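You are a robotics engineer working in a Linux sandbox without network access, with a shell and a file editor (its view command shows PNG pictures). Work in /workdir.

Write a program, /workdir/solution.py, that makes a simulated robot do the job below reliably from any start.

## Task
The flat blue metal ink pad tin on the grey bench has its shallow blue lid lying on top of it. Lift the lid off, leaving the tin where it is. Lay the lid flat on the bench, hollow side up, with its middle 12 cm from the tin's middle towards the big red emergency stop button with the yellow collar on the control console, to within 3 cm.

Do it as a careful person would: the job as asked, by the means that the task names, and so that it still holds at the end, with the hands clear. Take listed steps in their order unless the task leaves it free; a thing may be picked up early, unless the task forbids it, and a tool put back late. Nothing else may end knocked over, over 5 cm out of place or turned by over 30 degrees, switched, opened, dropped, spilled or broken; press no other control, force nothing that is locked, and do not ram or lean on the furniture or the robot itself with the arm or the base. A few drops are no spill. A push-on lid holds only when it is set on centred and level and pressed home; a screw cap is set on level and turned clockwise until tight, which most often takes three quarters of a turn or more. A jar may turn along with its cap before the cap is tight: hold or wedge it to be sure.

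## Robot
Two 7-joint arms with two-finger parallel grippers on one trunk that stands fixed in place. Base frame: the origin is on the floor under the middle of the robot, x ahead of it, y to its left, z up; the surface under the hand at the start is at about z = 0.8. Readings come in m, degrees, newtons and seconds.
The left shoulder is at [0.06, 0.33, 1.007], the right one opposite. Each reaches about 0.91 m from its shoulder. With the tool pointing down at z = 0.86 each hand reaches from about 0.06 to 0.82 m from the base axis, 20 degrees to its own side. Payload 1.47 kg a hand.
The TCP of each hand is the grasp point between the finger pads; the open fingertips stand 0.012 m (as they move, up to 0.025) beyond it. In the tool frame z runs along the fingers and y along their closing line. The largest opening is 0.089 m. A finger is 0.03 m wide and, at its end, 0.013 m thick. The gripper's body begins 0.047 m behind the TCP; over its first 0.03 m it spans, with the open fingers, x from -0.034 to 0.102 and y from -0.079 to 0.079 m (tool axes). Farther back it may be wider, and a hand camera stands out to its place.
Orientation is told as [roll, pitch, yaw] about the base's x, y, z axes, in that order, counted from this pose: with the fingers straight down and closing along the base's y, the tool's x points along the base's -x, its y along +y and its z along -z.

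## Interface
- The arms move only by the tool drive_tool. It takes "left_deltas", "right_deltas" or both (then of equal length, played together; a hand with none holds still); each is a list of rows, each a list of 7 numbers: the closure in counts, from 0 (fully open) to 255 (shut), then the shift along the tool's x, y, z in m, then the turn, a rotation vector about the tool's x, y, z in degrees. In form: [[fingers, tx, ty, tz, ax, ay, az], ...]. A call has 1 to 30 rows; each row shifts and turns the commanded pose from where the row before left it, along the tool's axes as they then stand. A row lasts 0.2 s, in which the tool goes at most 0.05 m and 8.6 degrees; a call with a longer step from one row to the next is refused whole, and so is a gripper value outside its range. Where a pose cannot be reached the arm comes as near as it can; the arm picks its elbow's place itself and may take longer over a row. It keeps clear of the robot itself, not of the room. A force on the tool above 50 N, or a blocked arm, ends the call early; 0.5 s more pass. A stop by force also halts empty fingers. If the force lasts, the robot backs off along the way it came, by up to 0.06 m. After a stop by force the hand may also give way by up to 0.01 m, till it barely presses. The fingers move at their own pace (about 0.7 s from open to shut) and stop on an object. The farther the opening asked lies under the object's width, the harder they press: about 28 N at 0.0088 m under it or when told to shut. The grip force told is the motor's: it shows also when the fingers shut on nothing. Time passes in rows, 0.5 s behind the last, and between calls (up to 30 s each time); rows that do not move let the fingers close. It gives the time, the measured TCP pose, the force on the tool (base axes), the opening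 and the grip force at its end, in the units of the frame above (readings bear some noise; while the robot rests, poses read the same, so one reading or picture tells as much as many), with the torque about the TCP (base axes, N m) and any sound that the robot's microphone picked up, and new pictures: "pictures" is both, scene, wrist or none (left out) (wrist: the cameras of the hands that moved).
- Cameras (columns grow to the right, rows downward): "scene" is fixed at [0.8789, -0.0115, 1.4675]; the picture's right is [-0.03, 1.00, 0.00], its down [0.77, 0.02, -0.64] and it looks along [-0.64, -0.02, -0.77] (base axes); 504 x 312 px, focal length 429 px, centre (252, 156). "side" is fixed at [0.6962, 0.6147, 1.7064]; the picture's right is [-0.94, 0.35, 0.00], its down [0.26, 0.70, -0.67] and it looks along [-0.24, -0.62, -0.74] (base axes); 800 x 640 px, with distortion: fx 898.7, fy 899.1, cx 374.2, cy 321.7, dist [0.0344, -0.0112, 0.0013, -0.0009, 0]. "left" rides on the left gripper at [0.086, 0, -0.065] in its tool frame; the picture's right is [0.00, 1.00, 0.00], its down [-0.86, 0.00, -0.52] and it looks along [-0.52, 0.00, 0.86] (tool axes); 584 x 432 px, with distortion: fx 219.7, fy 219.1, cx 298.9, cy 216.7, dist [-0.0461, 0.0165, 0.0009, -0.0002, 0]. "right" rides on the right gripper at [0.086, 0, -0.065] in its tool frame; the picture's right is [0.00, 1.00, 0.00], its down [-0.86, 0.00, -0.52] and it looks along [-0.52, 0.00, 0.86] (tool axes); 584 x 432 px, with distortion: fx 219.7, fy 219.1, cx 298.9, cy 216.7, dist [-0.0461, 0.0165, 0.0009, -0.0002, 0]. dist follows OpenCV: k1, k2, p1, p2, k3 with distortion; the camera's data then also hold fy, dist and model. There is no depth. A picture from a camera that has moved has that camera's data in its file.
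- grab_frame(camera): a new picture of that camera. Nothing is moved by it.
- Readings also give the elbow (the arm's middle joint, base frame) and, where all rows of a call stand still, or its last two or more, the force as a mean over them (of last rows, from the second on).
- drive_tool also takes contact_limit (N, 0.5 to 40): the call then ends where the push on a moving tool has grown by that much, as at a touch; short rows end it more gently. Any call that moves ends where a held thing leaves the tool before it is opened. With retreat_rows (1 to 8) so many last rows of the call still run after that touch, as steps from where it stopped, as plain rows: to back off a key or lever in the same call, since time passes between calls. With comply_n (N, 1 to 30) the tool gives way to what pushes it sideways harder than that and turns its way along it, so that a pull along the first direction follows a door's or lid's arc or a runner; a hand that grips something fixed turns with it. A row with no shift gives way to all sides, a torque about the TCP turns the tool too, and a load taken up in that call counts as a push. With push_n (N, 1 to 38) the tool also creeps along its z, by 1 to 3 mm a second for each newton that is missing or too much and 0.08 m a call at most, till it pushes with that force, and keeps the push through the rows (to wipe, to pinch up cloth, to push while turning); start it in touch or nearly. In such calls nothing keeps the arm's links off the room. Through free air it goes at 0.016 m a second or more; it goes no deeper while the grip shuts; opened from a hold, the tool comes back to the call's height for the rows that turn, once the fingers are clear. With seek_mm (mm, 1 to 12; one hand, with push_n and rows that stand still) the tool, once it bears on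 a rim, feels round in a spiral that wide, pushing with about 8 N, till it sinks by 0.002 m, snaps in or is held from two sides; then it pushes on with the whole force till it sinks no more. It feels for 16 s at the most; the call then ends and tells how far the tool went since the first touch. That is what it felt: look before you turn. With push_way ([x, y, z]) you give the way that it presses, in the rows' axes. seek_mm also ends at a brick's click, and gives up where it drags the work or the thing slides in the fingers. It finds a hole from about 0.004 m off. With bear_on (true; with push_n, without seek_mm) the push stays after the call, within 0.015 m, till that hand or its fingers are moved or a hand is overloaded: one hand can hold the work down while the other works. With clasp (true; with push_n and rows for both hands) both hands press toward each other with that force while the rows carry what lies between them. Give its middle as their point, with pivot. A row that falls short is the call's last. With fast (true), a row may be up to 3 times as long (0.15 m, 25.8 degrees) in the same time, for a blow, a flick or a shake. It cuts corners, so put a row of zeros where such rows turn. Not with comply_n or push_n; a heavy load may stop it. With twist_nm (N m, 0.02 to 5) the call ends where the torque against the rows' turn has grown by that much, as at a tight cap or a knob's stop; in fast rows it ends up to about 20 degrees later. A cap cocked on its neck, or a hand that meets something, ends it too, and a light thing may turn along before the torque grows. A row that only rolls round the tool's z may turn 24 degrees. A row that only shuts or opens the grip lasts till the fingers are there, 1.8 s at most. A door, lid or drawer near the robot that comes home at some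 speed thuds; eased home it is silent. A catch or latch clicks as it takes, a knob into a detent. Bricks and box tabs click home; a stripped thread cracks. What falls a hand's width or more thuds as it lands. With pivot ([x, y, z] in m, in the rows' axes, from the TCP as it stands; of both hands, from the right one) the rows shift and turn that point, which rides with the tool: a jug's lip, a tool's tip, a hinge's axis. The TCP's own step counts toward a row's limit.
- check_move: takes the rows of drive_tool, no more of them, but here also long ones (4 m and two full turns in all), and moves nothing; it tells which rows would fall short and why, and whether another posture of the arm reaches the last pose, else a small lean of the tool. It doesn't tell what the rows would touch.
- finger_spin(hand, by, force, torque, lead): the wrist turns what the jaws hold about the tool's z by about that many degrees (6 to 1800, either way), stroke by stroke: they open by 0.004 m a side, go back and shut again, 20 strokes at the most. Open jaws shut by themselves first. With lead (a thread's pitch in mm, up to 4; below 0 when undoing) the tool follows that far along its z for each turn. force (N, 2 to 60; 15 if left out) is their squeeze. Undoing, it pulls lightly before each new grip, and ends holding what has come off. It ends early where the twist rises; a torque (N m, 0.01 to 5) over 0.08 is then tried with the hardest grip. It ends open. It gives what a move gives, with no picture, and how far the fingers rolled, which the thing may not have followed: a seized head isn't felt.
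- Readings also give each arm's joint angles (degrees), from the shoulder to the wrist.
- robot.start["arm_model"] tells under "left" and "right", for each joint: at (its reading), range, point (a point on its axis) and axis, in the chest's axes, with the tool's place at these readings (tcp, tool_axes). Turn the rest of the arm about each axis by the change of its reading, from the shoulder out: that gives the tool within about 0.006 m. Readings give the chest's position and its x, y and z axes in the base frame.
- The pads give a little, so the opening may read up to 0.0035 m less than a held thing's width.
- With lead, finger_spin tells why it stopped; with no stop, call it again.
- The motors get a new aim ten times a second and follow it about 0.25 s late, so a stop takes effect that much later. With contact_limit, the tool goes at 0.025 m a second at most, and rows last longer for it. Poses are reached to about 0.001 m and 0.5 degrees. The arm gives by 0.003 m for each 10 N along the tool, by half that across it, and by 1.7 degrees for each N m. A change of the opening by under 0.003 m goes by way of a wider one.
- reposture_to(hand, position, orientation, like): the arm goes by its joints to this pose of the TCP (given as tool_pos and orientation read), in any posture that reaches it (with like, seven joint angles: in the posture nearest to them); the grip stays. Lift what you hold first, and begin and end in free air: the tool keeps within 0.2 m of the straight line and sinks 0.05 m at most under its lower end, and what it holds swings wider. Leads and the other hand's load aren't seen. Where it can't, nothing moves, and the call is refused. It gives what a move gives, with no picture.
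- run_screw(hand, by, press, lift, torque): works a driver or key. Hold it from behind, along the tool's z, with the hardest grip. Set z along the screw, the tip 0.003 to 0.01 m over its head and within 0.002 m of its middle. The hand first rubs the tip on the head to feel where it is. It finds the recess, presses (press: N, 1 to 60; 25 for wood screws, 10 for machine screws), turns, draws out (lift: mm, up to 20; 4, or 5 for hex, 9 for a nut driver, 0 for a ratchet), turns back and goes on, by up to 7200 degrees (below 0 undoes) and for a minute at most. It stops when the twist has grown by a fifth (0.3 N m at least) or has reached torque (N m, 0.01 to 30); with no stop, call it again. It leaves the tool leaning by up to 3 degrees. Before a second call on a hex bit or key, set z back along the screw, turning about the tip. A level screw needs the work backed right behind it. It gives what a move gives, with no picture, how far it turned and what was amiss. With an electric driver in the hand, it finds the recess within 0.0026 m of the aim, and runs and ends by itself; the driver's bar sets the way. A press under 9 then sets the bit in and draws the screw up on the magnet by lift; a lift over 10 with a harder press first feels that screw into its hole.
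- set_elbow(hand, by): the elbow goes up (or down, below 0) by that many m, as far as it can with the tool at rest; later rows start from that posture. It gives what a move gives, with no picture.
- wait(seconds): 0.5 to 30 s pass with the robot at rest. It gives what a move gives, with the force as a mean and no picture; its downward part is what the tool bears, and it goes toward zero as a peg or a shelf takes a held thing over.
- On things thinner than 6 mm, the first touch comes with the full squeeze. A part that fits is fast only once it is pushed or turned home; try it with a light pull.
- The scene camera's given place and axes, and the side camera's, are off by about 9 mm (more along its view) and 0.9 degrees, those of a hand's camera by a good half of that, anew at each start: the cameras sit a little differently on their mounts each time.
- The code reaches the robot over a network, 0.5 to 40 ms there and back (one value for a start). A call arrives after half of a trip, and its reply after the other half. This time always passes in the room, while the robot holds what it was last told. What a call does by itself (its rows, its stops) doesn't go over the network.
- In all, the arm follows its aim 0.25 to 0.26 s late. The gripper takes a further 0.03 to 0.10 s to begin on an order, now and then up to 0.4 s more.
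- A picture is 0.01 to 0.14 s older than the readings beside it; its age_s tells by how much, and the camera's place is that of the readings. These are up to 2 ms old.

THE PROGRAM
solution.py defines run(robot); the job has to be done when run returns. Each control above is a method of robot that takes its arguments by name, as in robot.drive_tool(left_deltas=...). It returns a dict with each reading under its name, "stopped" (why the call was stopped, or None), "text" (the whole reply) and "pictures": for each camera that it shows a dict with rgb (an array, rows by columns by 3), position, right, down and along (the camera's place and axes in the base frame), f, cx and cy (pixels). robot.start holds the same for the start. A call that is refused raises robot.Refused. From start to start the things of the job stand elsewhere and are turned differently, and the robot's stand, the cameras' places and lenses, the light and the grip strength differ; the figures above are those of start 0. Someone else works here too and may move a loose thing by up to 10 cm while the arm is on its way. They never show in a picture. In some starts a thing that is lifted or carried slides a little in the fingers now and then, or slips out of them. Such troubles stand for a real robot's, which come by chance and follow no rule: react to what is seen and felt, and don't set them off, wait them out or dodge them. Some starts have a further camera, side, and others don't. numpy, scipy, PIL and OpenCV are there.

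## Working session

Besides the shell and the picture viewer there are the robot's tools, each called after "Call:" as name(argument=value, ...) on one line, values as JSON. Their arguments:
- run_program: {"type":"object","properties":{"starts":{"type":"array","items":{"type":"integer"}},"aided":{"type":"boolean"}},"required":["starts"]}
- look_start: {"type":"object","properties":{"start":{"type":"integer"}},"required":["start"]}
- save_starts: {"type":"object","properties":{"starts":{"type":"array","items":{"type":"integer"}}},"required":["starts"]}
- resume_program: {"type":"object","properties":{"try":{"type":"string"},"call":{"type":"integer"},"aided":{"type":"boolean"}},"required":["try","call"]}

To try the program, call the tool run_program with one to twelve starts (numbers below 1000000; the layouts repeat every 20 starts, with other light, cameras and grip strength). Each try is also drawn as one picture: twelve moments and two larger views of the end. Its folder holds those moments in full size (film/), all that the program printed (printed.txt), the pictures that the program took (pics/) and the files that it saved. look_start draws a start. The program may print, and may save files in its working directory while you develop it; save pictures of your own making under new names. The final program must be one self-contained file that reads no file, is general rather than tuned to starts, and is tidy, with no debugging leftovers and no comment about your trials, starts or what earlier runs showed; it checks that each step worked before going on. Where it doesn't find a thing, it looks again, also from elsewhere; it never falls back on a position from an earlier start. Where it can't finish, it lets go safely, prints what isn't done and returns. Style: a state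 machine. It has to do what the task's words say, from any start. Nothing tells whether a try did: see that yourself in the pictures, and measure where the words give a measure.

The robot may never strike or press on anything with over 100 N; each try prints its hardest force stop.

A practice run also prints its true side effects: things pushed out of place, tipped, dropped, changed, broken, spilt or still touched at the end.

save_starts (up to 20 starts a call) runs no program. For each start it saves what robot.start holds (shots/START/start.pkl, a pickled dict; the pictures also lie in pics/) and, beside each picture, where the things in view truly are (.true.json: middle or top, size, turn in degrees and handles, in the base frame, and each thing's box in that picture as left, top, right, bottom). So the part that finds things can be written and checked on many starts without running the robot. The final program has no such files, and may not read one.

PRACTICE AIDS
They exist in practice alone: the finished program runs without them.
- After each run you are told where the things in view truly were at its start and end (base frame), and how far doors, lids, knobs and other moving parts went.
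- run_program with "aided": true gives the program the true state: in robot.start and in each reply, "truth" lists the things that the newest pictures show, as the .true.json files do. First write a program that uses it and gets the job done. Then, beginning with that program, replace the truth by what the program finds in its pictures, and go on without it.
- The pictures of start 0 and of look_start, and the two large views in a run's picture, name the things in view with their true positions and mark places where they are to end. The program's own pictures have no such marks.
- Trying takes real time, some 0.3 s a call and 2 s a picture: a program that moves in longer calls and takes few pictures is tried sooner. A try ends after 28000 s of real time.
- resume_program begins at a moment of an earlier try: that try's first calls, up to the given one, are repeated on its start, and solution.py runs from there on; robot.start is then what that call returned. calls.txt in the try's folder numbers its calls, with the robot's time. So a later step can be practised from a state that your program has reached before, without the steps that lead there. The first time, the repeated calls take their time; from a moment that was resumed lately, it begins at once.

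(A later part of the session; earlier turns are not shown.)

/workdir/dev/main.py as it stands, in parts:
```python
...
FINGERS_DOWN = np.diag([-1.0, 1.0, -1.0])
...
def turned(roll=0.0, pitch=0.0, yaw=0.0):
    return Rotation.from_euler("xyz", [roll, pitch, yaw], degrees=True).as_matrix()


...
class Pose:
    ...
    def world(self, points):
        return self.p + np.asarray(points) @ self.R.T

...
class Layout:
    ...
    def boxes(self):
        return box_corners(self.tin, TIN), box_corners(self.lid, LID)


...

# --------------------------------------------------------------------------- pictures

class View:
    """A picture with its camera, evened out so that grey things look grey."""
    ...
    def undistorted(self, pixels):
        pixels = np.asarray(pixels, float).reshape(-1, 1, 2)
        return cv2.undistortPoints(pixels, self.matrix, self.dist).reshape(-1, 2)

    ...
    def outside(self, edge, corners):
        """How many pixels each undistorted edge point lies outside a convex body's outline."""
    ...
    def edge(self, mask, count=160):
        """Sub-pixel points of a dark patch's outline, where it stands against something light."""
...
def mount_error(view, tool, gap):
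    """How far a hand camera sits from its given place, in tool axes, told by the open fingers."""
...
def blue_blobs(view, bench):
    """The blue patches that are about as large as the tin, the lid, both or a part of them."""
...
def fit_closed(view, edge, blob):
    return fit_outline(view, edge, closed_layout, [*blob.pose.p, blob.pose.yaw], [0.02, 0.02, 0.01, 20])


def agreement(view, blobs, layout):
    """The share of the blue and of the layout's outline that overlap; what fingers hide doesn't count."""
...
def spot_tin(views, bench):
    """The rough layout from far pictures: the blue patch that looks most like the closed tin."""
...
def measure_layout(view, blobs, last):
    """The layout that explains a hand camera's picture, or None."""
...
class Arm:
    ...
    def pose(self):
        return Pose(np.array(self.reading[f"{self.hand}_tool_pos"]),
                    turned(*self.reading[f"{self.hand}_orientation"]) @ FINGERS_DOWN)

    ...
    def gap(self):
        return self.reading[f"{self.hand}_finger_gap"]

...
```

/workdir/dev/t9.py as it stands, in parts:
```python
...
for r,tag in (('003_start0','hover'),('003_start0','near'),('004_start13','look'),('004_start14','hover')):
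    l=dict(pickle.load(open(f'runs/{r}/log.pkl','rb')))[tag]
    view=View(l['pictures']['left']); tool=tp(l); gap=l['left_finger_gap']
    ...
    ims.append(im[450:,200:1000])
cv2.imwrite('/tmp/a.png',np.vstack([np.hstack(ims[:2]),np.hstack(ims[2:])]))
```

```bash
cd /workdir && cat runs/005_start0/notes.txt | cut -c1-230; cat runs/005_start3/notes.txt | cut -c1-230; ls runs/005_start3 runs/005_start3/film
```

```text
FIND_TIN
    tin [0.531  0.0621 0.8   ] 89.7 lid [0.531  0.0621 0.811 ] 89.7 0.0 plan None mount None
FIND_BUTTON
  1 drive_tool left 6 0 [0.3989, 0.3606, 1.1024] [-0.2, 0.0, -0.1] gap 0.0886 F [-0.6, -0.2, -0.4] t 2.0  
  2 drive_tool right 6 0 [0.5005, -0.1194, 1.1499] [0.0, -27.8, -25.0] gap 0.0887 F [0.2, -1.2, 0.5] t 3.7  
  3 grab right ink pad lid:[0.545, 0.07, 0.815],-90.0,0 ink pad:[0.545, 0.07, 0.805],-90.0,0
  4 drive_tool right 8 0 [0.5192, -0.4199, 1.1494] [-0.1, -28.2, -9.8] gap 0.0887 F [-0.7, -0.1, 0.2] t 5.9  
  5 grab right ink pad lid:[0.545, 0.07, 0.815],-90.0,0 ink pad:[0.545, 0.07, 0.805],-90.0,0
    button [ 0.995  -0.4652  0.8854] [ 0.6103 -0.0279  0.8   ]
SURVEY
  6 check right_deltas every row is in reach
  7 drive_tool right 13 0 [0.5318, 0.0605, 0.9723] [0.1, -0.2, -90.5] gap 0.0887 F [0.5, 0.6, 1.0] t 10.2  
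  8 grab right ink pad lid:[0.545, 0.07, 0.815],-90.0,0 ink pad:[0.545, 0.07, 0.805],-90.0,0
  9 check right_deltas every row is in reach
    tin [0.5441 0.0705 0.7979] 90.0 lid [0.5441 0.0705 0.8089] 90.0 0.0 plan ('right', 180, 0, 0, 0) mount [ 0.0031  0.0013 -0.0024]
APPROACH
  10 drive_tool right 2 0 [0.5442, 0.0717, 0.9082] [-0.1, 0.0, -89.9] gap 0.0887 F [-0.2, 0.4, -0.2] t 12.3  
  11 drive_tool right 2 0 [0.5449, 0.0705, 0.8598] [-0.1, 0.0, -89.9] gap 0.0887 F [-0.4, -0.2, 0.3] t 13.3  
  12 grab right ink pad lid:[0.545, 0.07, 0.815],-90.0,0 ink pad:[0.545, 0.07, 0.805],-90.0,0
  13 check right_deltas every row is in reach
    tin [0.5447 0.07   0.8001] 90.0 lid [0.5447 0.07   0.8111] 90.0 0.0 plan ('right', 180, 0, 0, 0) mount [ 0.003   0.0009 -0.0022]
GRIP
  14 drive_tool right 2 36 [0.5442, 0.0705, 0.8476] [-0.1, 0.0, -90.0] gap 0.0765 F [0.0, -0.7, -0.1] t 14.7  
  15 drive_tool right 7 36 [0.545, 0.0698, 0.8268] [-0.1, 0.0, -90.0] gap 0.0765 F [0.1, 0.0, 0.0] t 16.7  
  16 grab right ink pad lid:[0.545, 0.07, 0.815],-90.0,0 ink pad:[0.545, 0.07, 0.805],-90.0,0
  17 drive_tool right 1 115 [0.5451, 0.0699, 0.8269] [-0.1, 0.0, -90.0] gap 0.0621 F [0.4, -0.2, -0.3] t 17.7  
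    tin [0.5447 0.0698 0.8008] 89.9 lid [0.5447 0.0698 0.8118] 89.9 0.0 plan ('right', 180, 0, 0, 0) mount [ 0.003   0.0009 -0.0022]
LIFT
  18 drive_tool right 5 115 [0.5443, 0.0704, 0.847] [-0.1, 0.0, -90.0] gap 0.0621 F [0.7, 0.7, -0.6] t 19.2  
  19 grab right ink pad lid:[0.545, 0.07, 0.835],-90.0,0 ink pad:[0.545, 0.07, 0.805],-90.0,0
CARRY
  20 drive_tool right 9 115 [0.622, -0.0204, 0.846] [0.2, 0.1, -89.9] gap 0.0621 F [0.0, 0.3, 0.3] t 21.6  
SET_DOWN
  21 drive_tool right 6 115 [0.6217, -0.0216, 0.8301] [0.3, 0.0, -90.0] gap 0.0621 F [0.1, 0.4, -0.5] t 23.3  
  22 drive_tool right 17 115 [0.6235, -0.022, 0.8209] [0.3, 0.0, -90.0] gap 0.0621 F [0.0, 0.3, 0.0] t 26.3 stopped in row 13 (right hand): the force on the tool changed by as much as was asked; the commanded pose now  
LET_GO
  23 drive_tool right 1 36 [0.6235, -0.022, 0.8209] [0.3, 0.0, -90.0] gap 0.076 F [-0.5, -0.7, -0.8] t 27.2  
  24 drive_tool right 4 36 [0.622, -0.0213, 0.8513] [0.3, 0.0, -90.0] gap 0.076 F [-0.2, 0.0, -0.3] t 28.7  
  25 drive_tool right 1 0 [0.6219, -0.0228, 0.8903] [0.3, 0.0, -89.9] gap 0.0887 F [0.2, 0.2, -0.8] t 29.4  
SURVEY
  26 drive_tool right 3 0 [0.5829, 0.0256, 0.9705] [0.0, 0.1, -89.9] gap 0.0887 F [0.0, -1.0, -0.2] t 30.5  
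  27 grab right ink pad lid:[0.624, -0.022, 0.804],-90.0,0 ink pad:[0.545, 0.07, 0.805],-90.0,0
    tin [0.5442 0.0716 0.8008] 89.9 lid [ 0.6226 -0.0206  0.8008] 90.1 0.0 plan ('right', 180, 0, 0, 0) mount [ 0.003   0.0012 -0.0021]
FIND_TIN
    tin [0.6223 0.0738 0.8   ] 89.5 lid [0.6223 0.0738 0.811 ] 89.5 0.0 plan None mount None
FIND_BUTTON
  1 drive_tool left 4 0 [0.4029, 0.361, 1.0982] [-0.1, 0.0, 0.0] gap 0.089 F [-0.2, 0.0, -0.4] t 1.8  
  2 drive_tool right 6 0 [0.4996, -0.1194, 1.1493] [0.2, -27.9, -25.2] gap 0.0888 F [0.1, -0.2, -0.1] t 3.5  
  3 grab right ink pad lid:[0.615, 0.07, 0.815],-90.0,0 ink pad:[0.615, 0.07, 0.805],-90.0,0
  4 drive_tool right 8 0 [0.521, -0.4207, 1.1534] [-0.2, -27.8, -9.7] gap 0.0888 F [0.0, -0.7, -0.2] t 5.7  
  5 grab right ink pad lid:[0.615, 0.07, 0.815],-90.0,0
    button [ 1.0344 -0.466   0.8898] [ 0.6951 -0.0216  0.8   ]
SURVEY
  6 check right_deltas every row is in reach
  7 drive_tool right 13 0 [0.5999, 0.0579, 0.9692] [0.0, 0.0, -90.4] gap 0.0888 F [1.2, 1.1, -0.9] t 9.2  
  8 grab right ink pad lid:[0.615, 0.07, 0.815],-90.0,0 ink pad:[0.615, 0.07, 0.805],-90.0,0
  9 check right_deltas every row is in reach
    tin [0.6142 0.0691 0.7973] 89.6 lid [0.6142 0.0691 0.8083] 89.6 0.0 plan ('right', 180, 10, 0, 0) mount [-0.0051  0.0027  0.0083]
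APPROACH
  10 drive_tool right 2 0 [0.6165, 0.0589, 0.9102] [0.2, 10.0, -90.8] gap 0.0888 F [0.5, 0.6, 0.0] t 11.2  
  11 drive_tool right 2 0 [0.6138, 0.0599, 0.8603] [0.2, 10.0, -90.3] gap 0.0888 F [0.2, -0.7, 0.5] t 12.9  
  12 grab right ink pad lid:[0.615, 0.07, 0.815],-90.0,0 ink pad:[0.615, 0.07, 0.805],-90.0,0
  13 check right_deltas every row is in reach
    tin [0.6142 0.0691 0.7973] 89.6 lid [0.6149 0.0684 0.8083] 89.4 0.0 plan ('right', 180, 10, 0, 0) mount [-0.005   0.0025  0.0084]
GRIP
  14 drive_tool right 2 36 [0.6146, 0.0615, 0.8462] [0.2, 10.0, -90.3] gap 0.076 F [-0.1, -0.5, 0.4] t 14.2  
  15 drive_tool right 7 36 [0.6149, 0.0648, 0.8272] [-0.4, 10.1, -90.9] gap 0.076 F [-0.1, 0.6, -0.9] t 16.1  
  16 grab right ink pad lid:[0.615, 0.07, 0.815],-90.0,0 ink pad:[0.615, 0.07, 0.805],-90.0,0
  17 drive_tool right 1 115 [0.6152, 0.064, 0.827] [-0.4, 10.1, -90.9] gap 0.0621 F [-0.8, 0.2, 0.1] t 18.5  
    tin [0.6137 0.0682 0.7973] 88.7 lid [0.6148 0.0668 0.8083] 89.6 0.0 plan ('right', 180, 10, 0, 0) mount [-0.005   0.0025  0.0084]
LIFT
  18 drive_tool right 5 115 [0.615, 0.065, 0.8458] [-0.4, 10.1, -90.9] gap 0.0621 F [0.0, 1.0, -1.8] t 20.0  
  19 grab right ink pad lid:[0.615, 0.071, 0.834],-90.0,0 ink pad:[0.615, 0.07, 0.805],-90.0,0
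CARRY
  20 drive_tool right 8 115 [0.6712, -0.0065, 0.8465] [0.1, 9.7, -90.5] gap 0.0488 F [0.8, -0.7, -0.6] t 22.1 stopped in row 8 (right hand): the held thing left the tool; the commanded pose is now the measured one 
LET_GO
  21 drive_tool right 1 36 [0.6696, -0.0047, 0.8457] [0.0, 9.8, -90.4] gap 0.0762 F [-0.2, 0.5, -0.2] t 23.0  
  22 drive_tool right 3 36 [0.6697, -0.0102, 0.8747] [0.0, 9.8, -90.4] gap 0.0762 F [0.3, -0.5, 0.8] t 24.1  
  23 drive_tool right 1 0 [0.6707, -0.0104, 0.8878] [0.0, 9.8, -90.4] gap 0.0888 F [-0.2, 0.2, -0.9] t 25.4  
SURVEY
  24 drive_tool right 4 0 [0.6034, 0.0593, 0.9688] [-0.1, -0.1, -90.4] gap 0.0888 F [0.2, 0.5, -0.3] t 27.4  
  25 grab right ink pad lid:[0.661, 0.03, 0.811],-86.0,12 ink pad:[0.615, 0.07, 0.805],-90.0,0
  26 check right_deltas every row is in reach
    tin [0.6139 0.0717 0.7973] 88.8 lid [0.66   0.0291 0.804 ] 93.0 12.9 plan ('right', 180, 20, -0.028, 0) mount [-0.0048  0.0026  0.0084]
APPROACH
  27 drive_tool right 4 0 [0.6503, -0.0258, 0.9141] [-13.2, 18.5, -91.5] gap 0.0888 F [0.3, 1.0, 1.0] t 30.4  
  28 drive_tool right 2 0 [0.6752, -0.0178, 0.864] [-13.8, 18.3, -91.7] gap 0.0888 F [-1.4, 0.2, 0.9] t 32.1  
  29 grab right ink pad lid:[0.661, 0.03, 0.811],-86.0,12 ink pad:[0.615, 0.07, 0.805],-90.0,0
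  30 drive_tool right 2 0 [0.6512, -0.0304, 0.9156] [-13.8, 18.3, -91.7] gap 0.0888 F [0.3, -0.2, -0.5] t 35.2  
  31 drive_tool right 12 0 [0.3999, -0.3587, 1.0983] [0.2, -0.1, -91.7] gap 0.0888 F [0.2, -0.1, -0.1] t 38.2  
  32 check left_deltas left hand would fall short: row 1, 2, 3, 4 (row 1: joint 7 at its end (1 is at the shoulder); short by 0.162 m and 30.0 degrees; another posture of the arm reaches the last pose)
  33 check left_deltas every row is in reach
  34 drive_tool left 14 0 [0.6553, 0.0689, 0.9122] [10.7, 5.8, 95.3] gap 0.089 F [0.3, 0.2, -0.4] t 41.8  
  35 drive_tool left 2 0 [0.667, 0.064, 0.8638] [10.6, 5.9, 95.2] gap 0.089 F [-0.3, 0.3, 0.7] t 42.7  
  36 grab left ink pad lid:[0.661, 0.03, 0.811],-86.0,12 ink pad:[0.615, 0.07, 0.805],-90.0,0
    tin [0.6129 0.0724 0.7973] 89.2 lid [0.6596 0.0297 0.8077] 93.5 11.4 plan ('left', 0, 10, 0.028, 0) mount [-0.0015 -0.0004 -0.0014]
LET_GO
  37 drive_tool left 4 0 [0.672, 0.0686, 0.8909] [10.6, 5.8, 95.3] gap 0.089 F [0.0, 0.5, -0.3] t 45.2  
SURVEY
  38 drive_tool left 3 0 [0.6374, 0.0508, 0.9668] [0.4, 0.0, 95.3] gap 0.089 F [-0.1, 0.0, 0.0] t 47.1  
  39 grab left ink pad lid:[0.661, 0.03, 0.811],-86.0,12 ink pad:[0.615, 0.07, 0.805],-90.0,0
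  40 check left_deltas every row is in reach
    tin [0.6139 0.0703 0.7973] 90.2 lid [0.6605 0.03   0.8052] 94.4 11.7 plan ('left', 0, 10, 0.028, 0) mount [-0.0013 -0.0002 -0.0019]
APPROACH
  41 drive_tool left 3 0 [0.6639, 0.0686, 0.9145] [11.5, 8.8, 96.2] gap 0.089 F [-0.4, 0.3, 0.5] t 49.2  
  42 drive_tool left 2 0 [0.6707, 0.0689, 0.8636] [12.1, 9.1, 96.4] gap 0.089 F [-0.5, -0.3, 0.2] t 50.3  
  43 grab left ink pad lid:[0.661, 0.03, 0.811],-86.0,12 ink pad:[0.615, 0.07, 0.805],-90.0,0
  44 check left_deltas every row is in reach
    tin [0.6126 0.0723 0.7973] 90.1 lid [0.66   0.0293 0.8063] 94.0 12.6 plan ('left', 0, 10, 0.028, 0) mount [-0.0015 -0.0005 -0.0016]
GRIP
  45 drive_tool left 2 36 [0.6637, 0.0619, 0.8483] [11.8, 5.1, 96.3] gap 0.076 F [1.2, -0.2, 0.6] t 52.4  
  46 drive_tool left 7 36 [0.6616, 0.0584, 0.8277] [11.8, 5.1, 96.3] gap 0.076 F [0.4, -0.5, -0.4] t 54.3  
  47 drive_tool left 2 36 [0.6621, 0.0592, 0.8286] [11.8, 5.1, 95.8] gap 0.076 F [-0.6, -0.7, -0.7] t 55.2  
  48 grab left ink pad lid:[0.661, 0.03, 0.811],-86.0,12 ink pad:[0.615, 0.07, 0.805],-90.0,0
  49 drive_tool left 1 115 [0.6633, 0.0591, 0.8293] [11.3, 5.5, 95.8] gap 0.0626 F [1.3, -0.7, 1.5] t 57.4  
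    tin [0.6126 0.0723 0.7973] 90.1 lid [0.66   0.0293 0.8063] 94.0 12.6 plan ('left', 0, 10, 0.028, 0) mount [-0.0015 -0.0005 -0.0016]
LIFT
  50 drive_tool left 5 115 [0.6618, 0.0597, 0.851] [11.4, 5.4, 95.8] gap 0.0626 F [-1.0, -0.5, -0.4] t 58.9  
  51 grab left ink pad lid:[0.66, 0.03, 0.832],-86.0,12 ink pad:[0.614, 0.07, 0.805],-90.0,0
CARRY
  52 drive_tool left 4 115 [0.685, 0.0101, 0.8494] [0.2, 10.0, 94.1] gap 0.0626 F [-0.5, 0.1, -1.3] t 60.4  
SET_DOWN
  53 drive_tool left 7 115 [0.6845, 0.0085, 0.8278] [0.3, 10.1, 94.1] gap 0.0626 F [-0.3, 0.4, 0.8] t 62.3  
  54 drive_tool left 16 115 [0.685, 0.0084, 0.8238] [0.2, 10.1, 94.1] gap 0.0626 F [0.0, 1.0, 0.5] t 64.3 stopped in row 8 (left hand): the force on the tool changed by as much as was asked; the commanded pose now li 
LET_GO
  55 drive_tool left 1 36 [0.6849, 0.0084, 0.8237] [0.2, 10.1, 94.1] gap 0.0762 F [-0.7, 0.6, 0.2] t 65.3  
  56 drive_tool left 3 36 [0.6832, 0.0147, 0.8522] [0.2, 10.0, 94.1] gap 0.0762 F [-0.7, 0.7, -0.9] t 66.4  
  57 drive_tool left 1 0 [0.6844, 0.014, 0.8878] [0.2, 10.1, 94.1] gap 0.0885 F [-0.3, 0.5, 0.6] t 67.6  
SURVEY
  58 drive_tool left 3 0 [0.6494, 0.0263, 0.9682] [-0.2, 0.1, 94.2] gap 0.0885 F [0.2, -0.1, 0.5] t 68.9  
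  59 grab left ink pad lid:[0.687, -0.022, 0.804],-86.0,0 ink pad:[0.614, 0.07, 0.805],-90.0,0
    tin [0.6131 0.0709 0.7973] 90.2 lid [ 0.688  -0.0226  0.7973] 94.3 0.0 plan ('left', 0, 10, 0.028, 0) mount [-0.0013 -0.0001 -0.0017]
runs/005_start3:
calls.txt
film
film.png
log.pkl
notes.txt
pics
printed.txt
solution.py

runs/005_start3/film:
00_0s.png
01_6s.png
02_11s.png
03_18s.png
04_24s.png
05_30s.png
06_38s.png
07_45s.png
08_50s.png
09_57s.png
10_64s.png
11_69s.png
```

View /workdir/runs/005_start3/film.png

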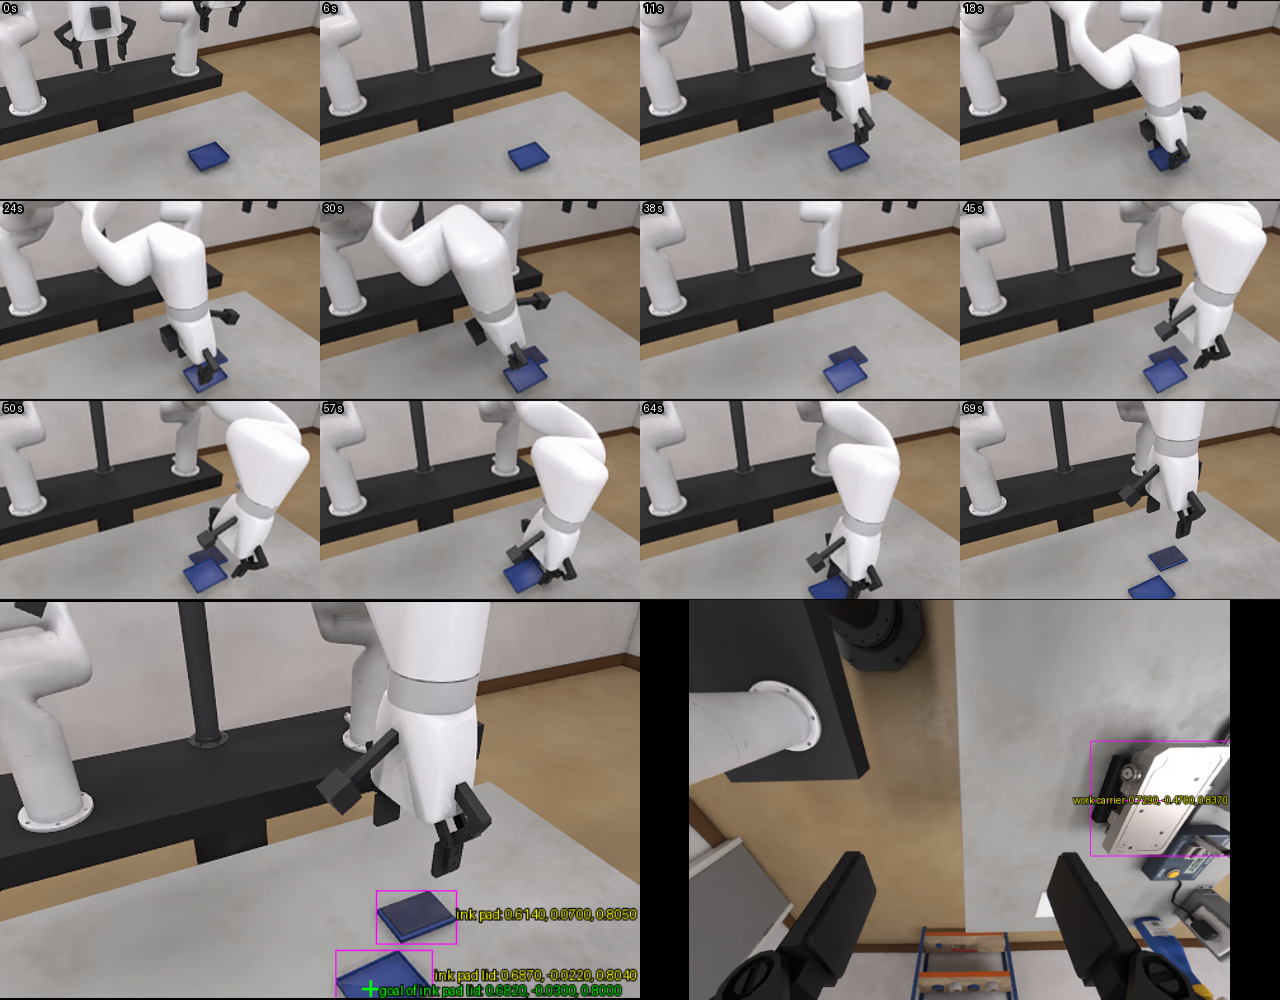

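```bash
cd /workdir && python - <<'E'
import json,numpy as np
for i in range(20):
    T={t['name']:t for t in json.load(open(f'shots/{i}/pics/000_scene.true.json'))['things']}
    b=np.array(T['grey bench top']['top'])[:2]+[0.288,-0.138]; c=np.array(T['ink pad lid']['centre'])[:2]
    d=b-c; g=0.12*d/np.linalg.norm(d)
    print(i,c,b.round(3),round(np.degrees(np.arctan2(d[1],d[0])),1),round(np.linalg.norm(g-[0.067,-0.1])*1000,1))
print(json.load(open(f'shots/0/pics/000_scene.true.json')))
E
grep -h button runs/005*/notes.txt
```

```text
0 [0.545 0.07 ] [ 0.988 -0.458] -50.0 13.0
1 [0.59 0.07] [ 1.038 -0.458] -49.7 13.6
2 [0.466 0.02 ] [ 0.988 -0.508] -45.3 22.7
3 [0.615 0.07 ] [ 1.038 -0.458] -51.3 10.2
4 [0.645 0.156] [ 0.988 -0.408] -58.7 5.3
5 [0.638 0.12 ] [ 0.938 -0.408] -60.4 8.9
6 [0.631 0.07 ] [ 1.038 -0.458] -52.4 8.0
7 [0.502 0.12 ] [ 1.038 -0.408] -44.6 24.3
8 [0.559 0.07 ] [ 0.938 -0.458] -54.3 3.9
9 [0.645 0.127] [ 0.988 -0.458] -59.6 7.2
10 [0.648 0.12 ] [ 1.038 -0.408] -53.5 5.5
11 [0.486 0.07 ] [ 0.988 -0.458] -46.4 20.4
12 [0.548 0.12 ] [ 1.038 -0.408] -47.1 18.9
13 [0.574 0.07 ] [ 0.988 -0.458] -51.9 9.0
14 [0.58 0.12] [ 1.038 -0.408] -49.1 14.9
15 [0.478 0.12 ] [ 0.988 -0.408] -46.0 21.3
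16 [0.531 0.02 ] [ 0.988 -0.508] -49.1 14.8
17 [0.645 0.083] [ 0.988 -0.508] -59.9 7.8
18 [0.561 0.07 ] [ 1.038 -0.458] -47.9 17.3
19 [0.626 0.12 ] [ 0.938 -0.408] -59.4 6.8
{'time_s': 0.0, 'things': [{'name': 'ink pad lid', 'centre': [0.545, 0.07, 0.815], 'size': [0.086, 0.062, 0.008], 'yaw': -90.0, 'tilt': 0, 'foot_top_z': [0.811, 0.819], 'box': [282, 236, 334, 274]}, {'name': 'grey bench top', 'top': [0.7, -0.32, 0.8], 'size': [1.38, 0.7], 'yaw': -90.0}, {'name': 'ink pad', 'centre': [0.545, 0.07, 0.805], 'size': [0.082, 0.058, 0.011], 'yaw': -90.0, 'tilt': 0, 'foot_top_z': [0.8, 0.811], 'box': [282, 271, 331, 275]}, {'name': 'work carrier', 'centre': [0.679, -0.47, 0.837], 'size': [0.215, 0.122, 0.074], 'yaw': -90.0, 'tilt': 0, 'foot_top_z': [0.8, 0.874], 'box': [0, 271, 23, 312]}]}
    button [ 0.995  -0.4652  0.8854] [ 0.6103 -0.0279  0.8   ]
    button [ 1.0433 -0.4058  0.8818] [0.6378 0.0263 0.8   ]
    button [ 1.0344 -0.466   0.8898] [ 0.6951 -0.0216  0.8   ]
```

```bash
cd /workdir && cat > dev/t11.py <<'E'
import sys; sys.path.insert(0,'dev')
from main import *
import pickle,glob,json,time
np.set_printoptions(suppress=True,precision=1,linewidth=200)
def tp(l,h): return Pose(np.array(l[h+'_tool_pos']),turned(*l[h+'_orientation'])@FINGERS_DOWN)
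def th(l,n):
    t=[t for t in l.get('truth',[]) if t['name']==n]; return t[0] if t else None
r=sys.argv[1]; show=sys.argv[2:]
log=pickle.load(open(f'runs/{r}/log.pkl','rb')); err={'left':np.zeros(3),'right':np.zeros(3)}; last=None; ims=[]
for tag,l in log:
    h=list(l['pictures'])[0]; v=View(l['pictures'][h])
    if h not in err or tp(l,h).p[2]>1.1: continue
    T=tp(l,h)
    if l[h+'_finger_gap']>0.085:
        e=mount_error(v,T,l[h+'_finger_gap'])
        if e is not None: err[h]=e
    elif l[h+'_finger_gap']<0.07: continue
    v.camera.p+=T.R@err[h]
    if last is None: last=spot_tin([v],0.8)
    blobs=[b for b in blue_blobs(v,last.bench) if np.linalg.norm(b.pose.p-last.middle)<0.2]
    E=np.vstack([v.edge(b.mask,220) for b in blobs]); e=v.undistorted(E)
    _,met,C=fit_closed(v,e,blobs[0]); t0=time.time()
    L=measure_layout(v,blobs,last); lid=th(l,'ink pad lid')
    print(tag,h,len(E),'closed met',round(met,2),None if L is None else (f"{(L.lid.world([0,0,.004])-lid['centre'])*1000} y{(L.lid.yaw-lid['yaw']+90)%180-90:.0f} t{L.lid.tilt:.1f}/{lid['tilt']}" if lid else L.lid.p*1000,round(L.bench,4),round(agreement(v,blobs,L),2)),round(time.time()-t0,1))
    last=L or last
    if tag in show:
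        im=cv2.resize(l['pictures'][h]['rgb'][:,:,::-1],None,fx=2,fy=2,interpolation=cv2.INTER_CUBIC)
        M=C if met>0.75 else last
        d=np.minimum(*[v.outside(e,b) for b in M.boxes()])
        for q,dd in zip(E,d): cv2.circle(im,tuple((q*2+.5).astype(int)),1,(0,255,0) if abs(dd)<1.3 else (0,0,255),-1)
        cv2.putText(im,tag,(205,20),0,0.7,(0,0,255),1)
        ims.append(im[:760,200:1000])
if ims:
    while len(ims)%2: ims.append(ims[0]*0)
    cv2.imwrite('/tmp/a.png',np.vstack([np.hstack(ims[k:k+2]) for k in range(0,len(ims),2)]))
E
python dev/t11.py 005_start3 p12 p29 p36 p48
```

```text
p8 right 294 closed met 0.99 ('[-0.8 -0.9 -2.7] y-0 t0.0/0', np.float64(0.7973), np.float64(0.98)) 0.0
p12 right 211 closed met 0.93 ('[-0.1 -1.6 -2.7] y-1 t0.0/0', np.float64(0.7973), np.float64(0.94)) 0.1
p16 right 234 closed met 0.9 ('[-0.2 -3.2 -2.7] y-0 t0.0/0', np.float64(0.7973), np.float64(0.93)) 2.1
p25 right 400 closed met 0.11 ('[-0.1 -0.8 -3.1] y-1 t12.9/12', np.float64(0.7973), np.float64(0.96)) 1.3
p29 right 236 closed met 0.25 ('[-0.7 -0.5  0.6] y-1 t11.4/12', np.float64(0.7973), np.float64(0.97)) 1.2
p36 left 310 closed met 0.48 None 1.4
p39 left 397 closed met 0.12 ('[ 0.3 -0.  -1.9] y0 t11.7/12', np.float64(0.7973), np.float64(0.97)) 0.2
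p43 left 308 closed met 0.44 ('[-0.1 -1.  -0.8] y0 t12.6/12', np.float64(0.7973), np.float64(0.97)) 1.1
p48 left 225 closed met 0.52 None 1.3
p59 left 524 closed met 0.49 ('[ 1.  -0.6 -2.7] y0 t0.0/0', np.float64(0.7973), np.float64(0.98)) 0.2
```

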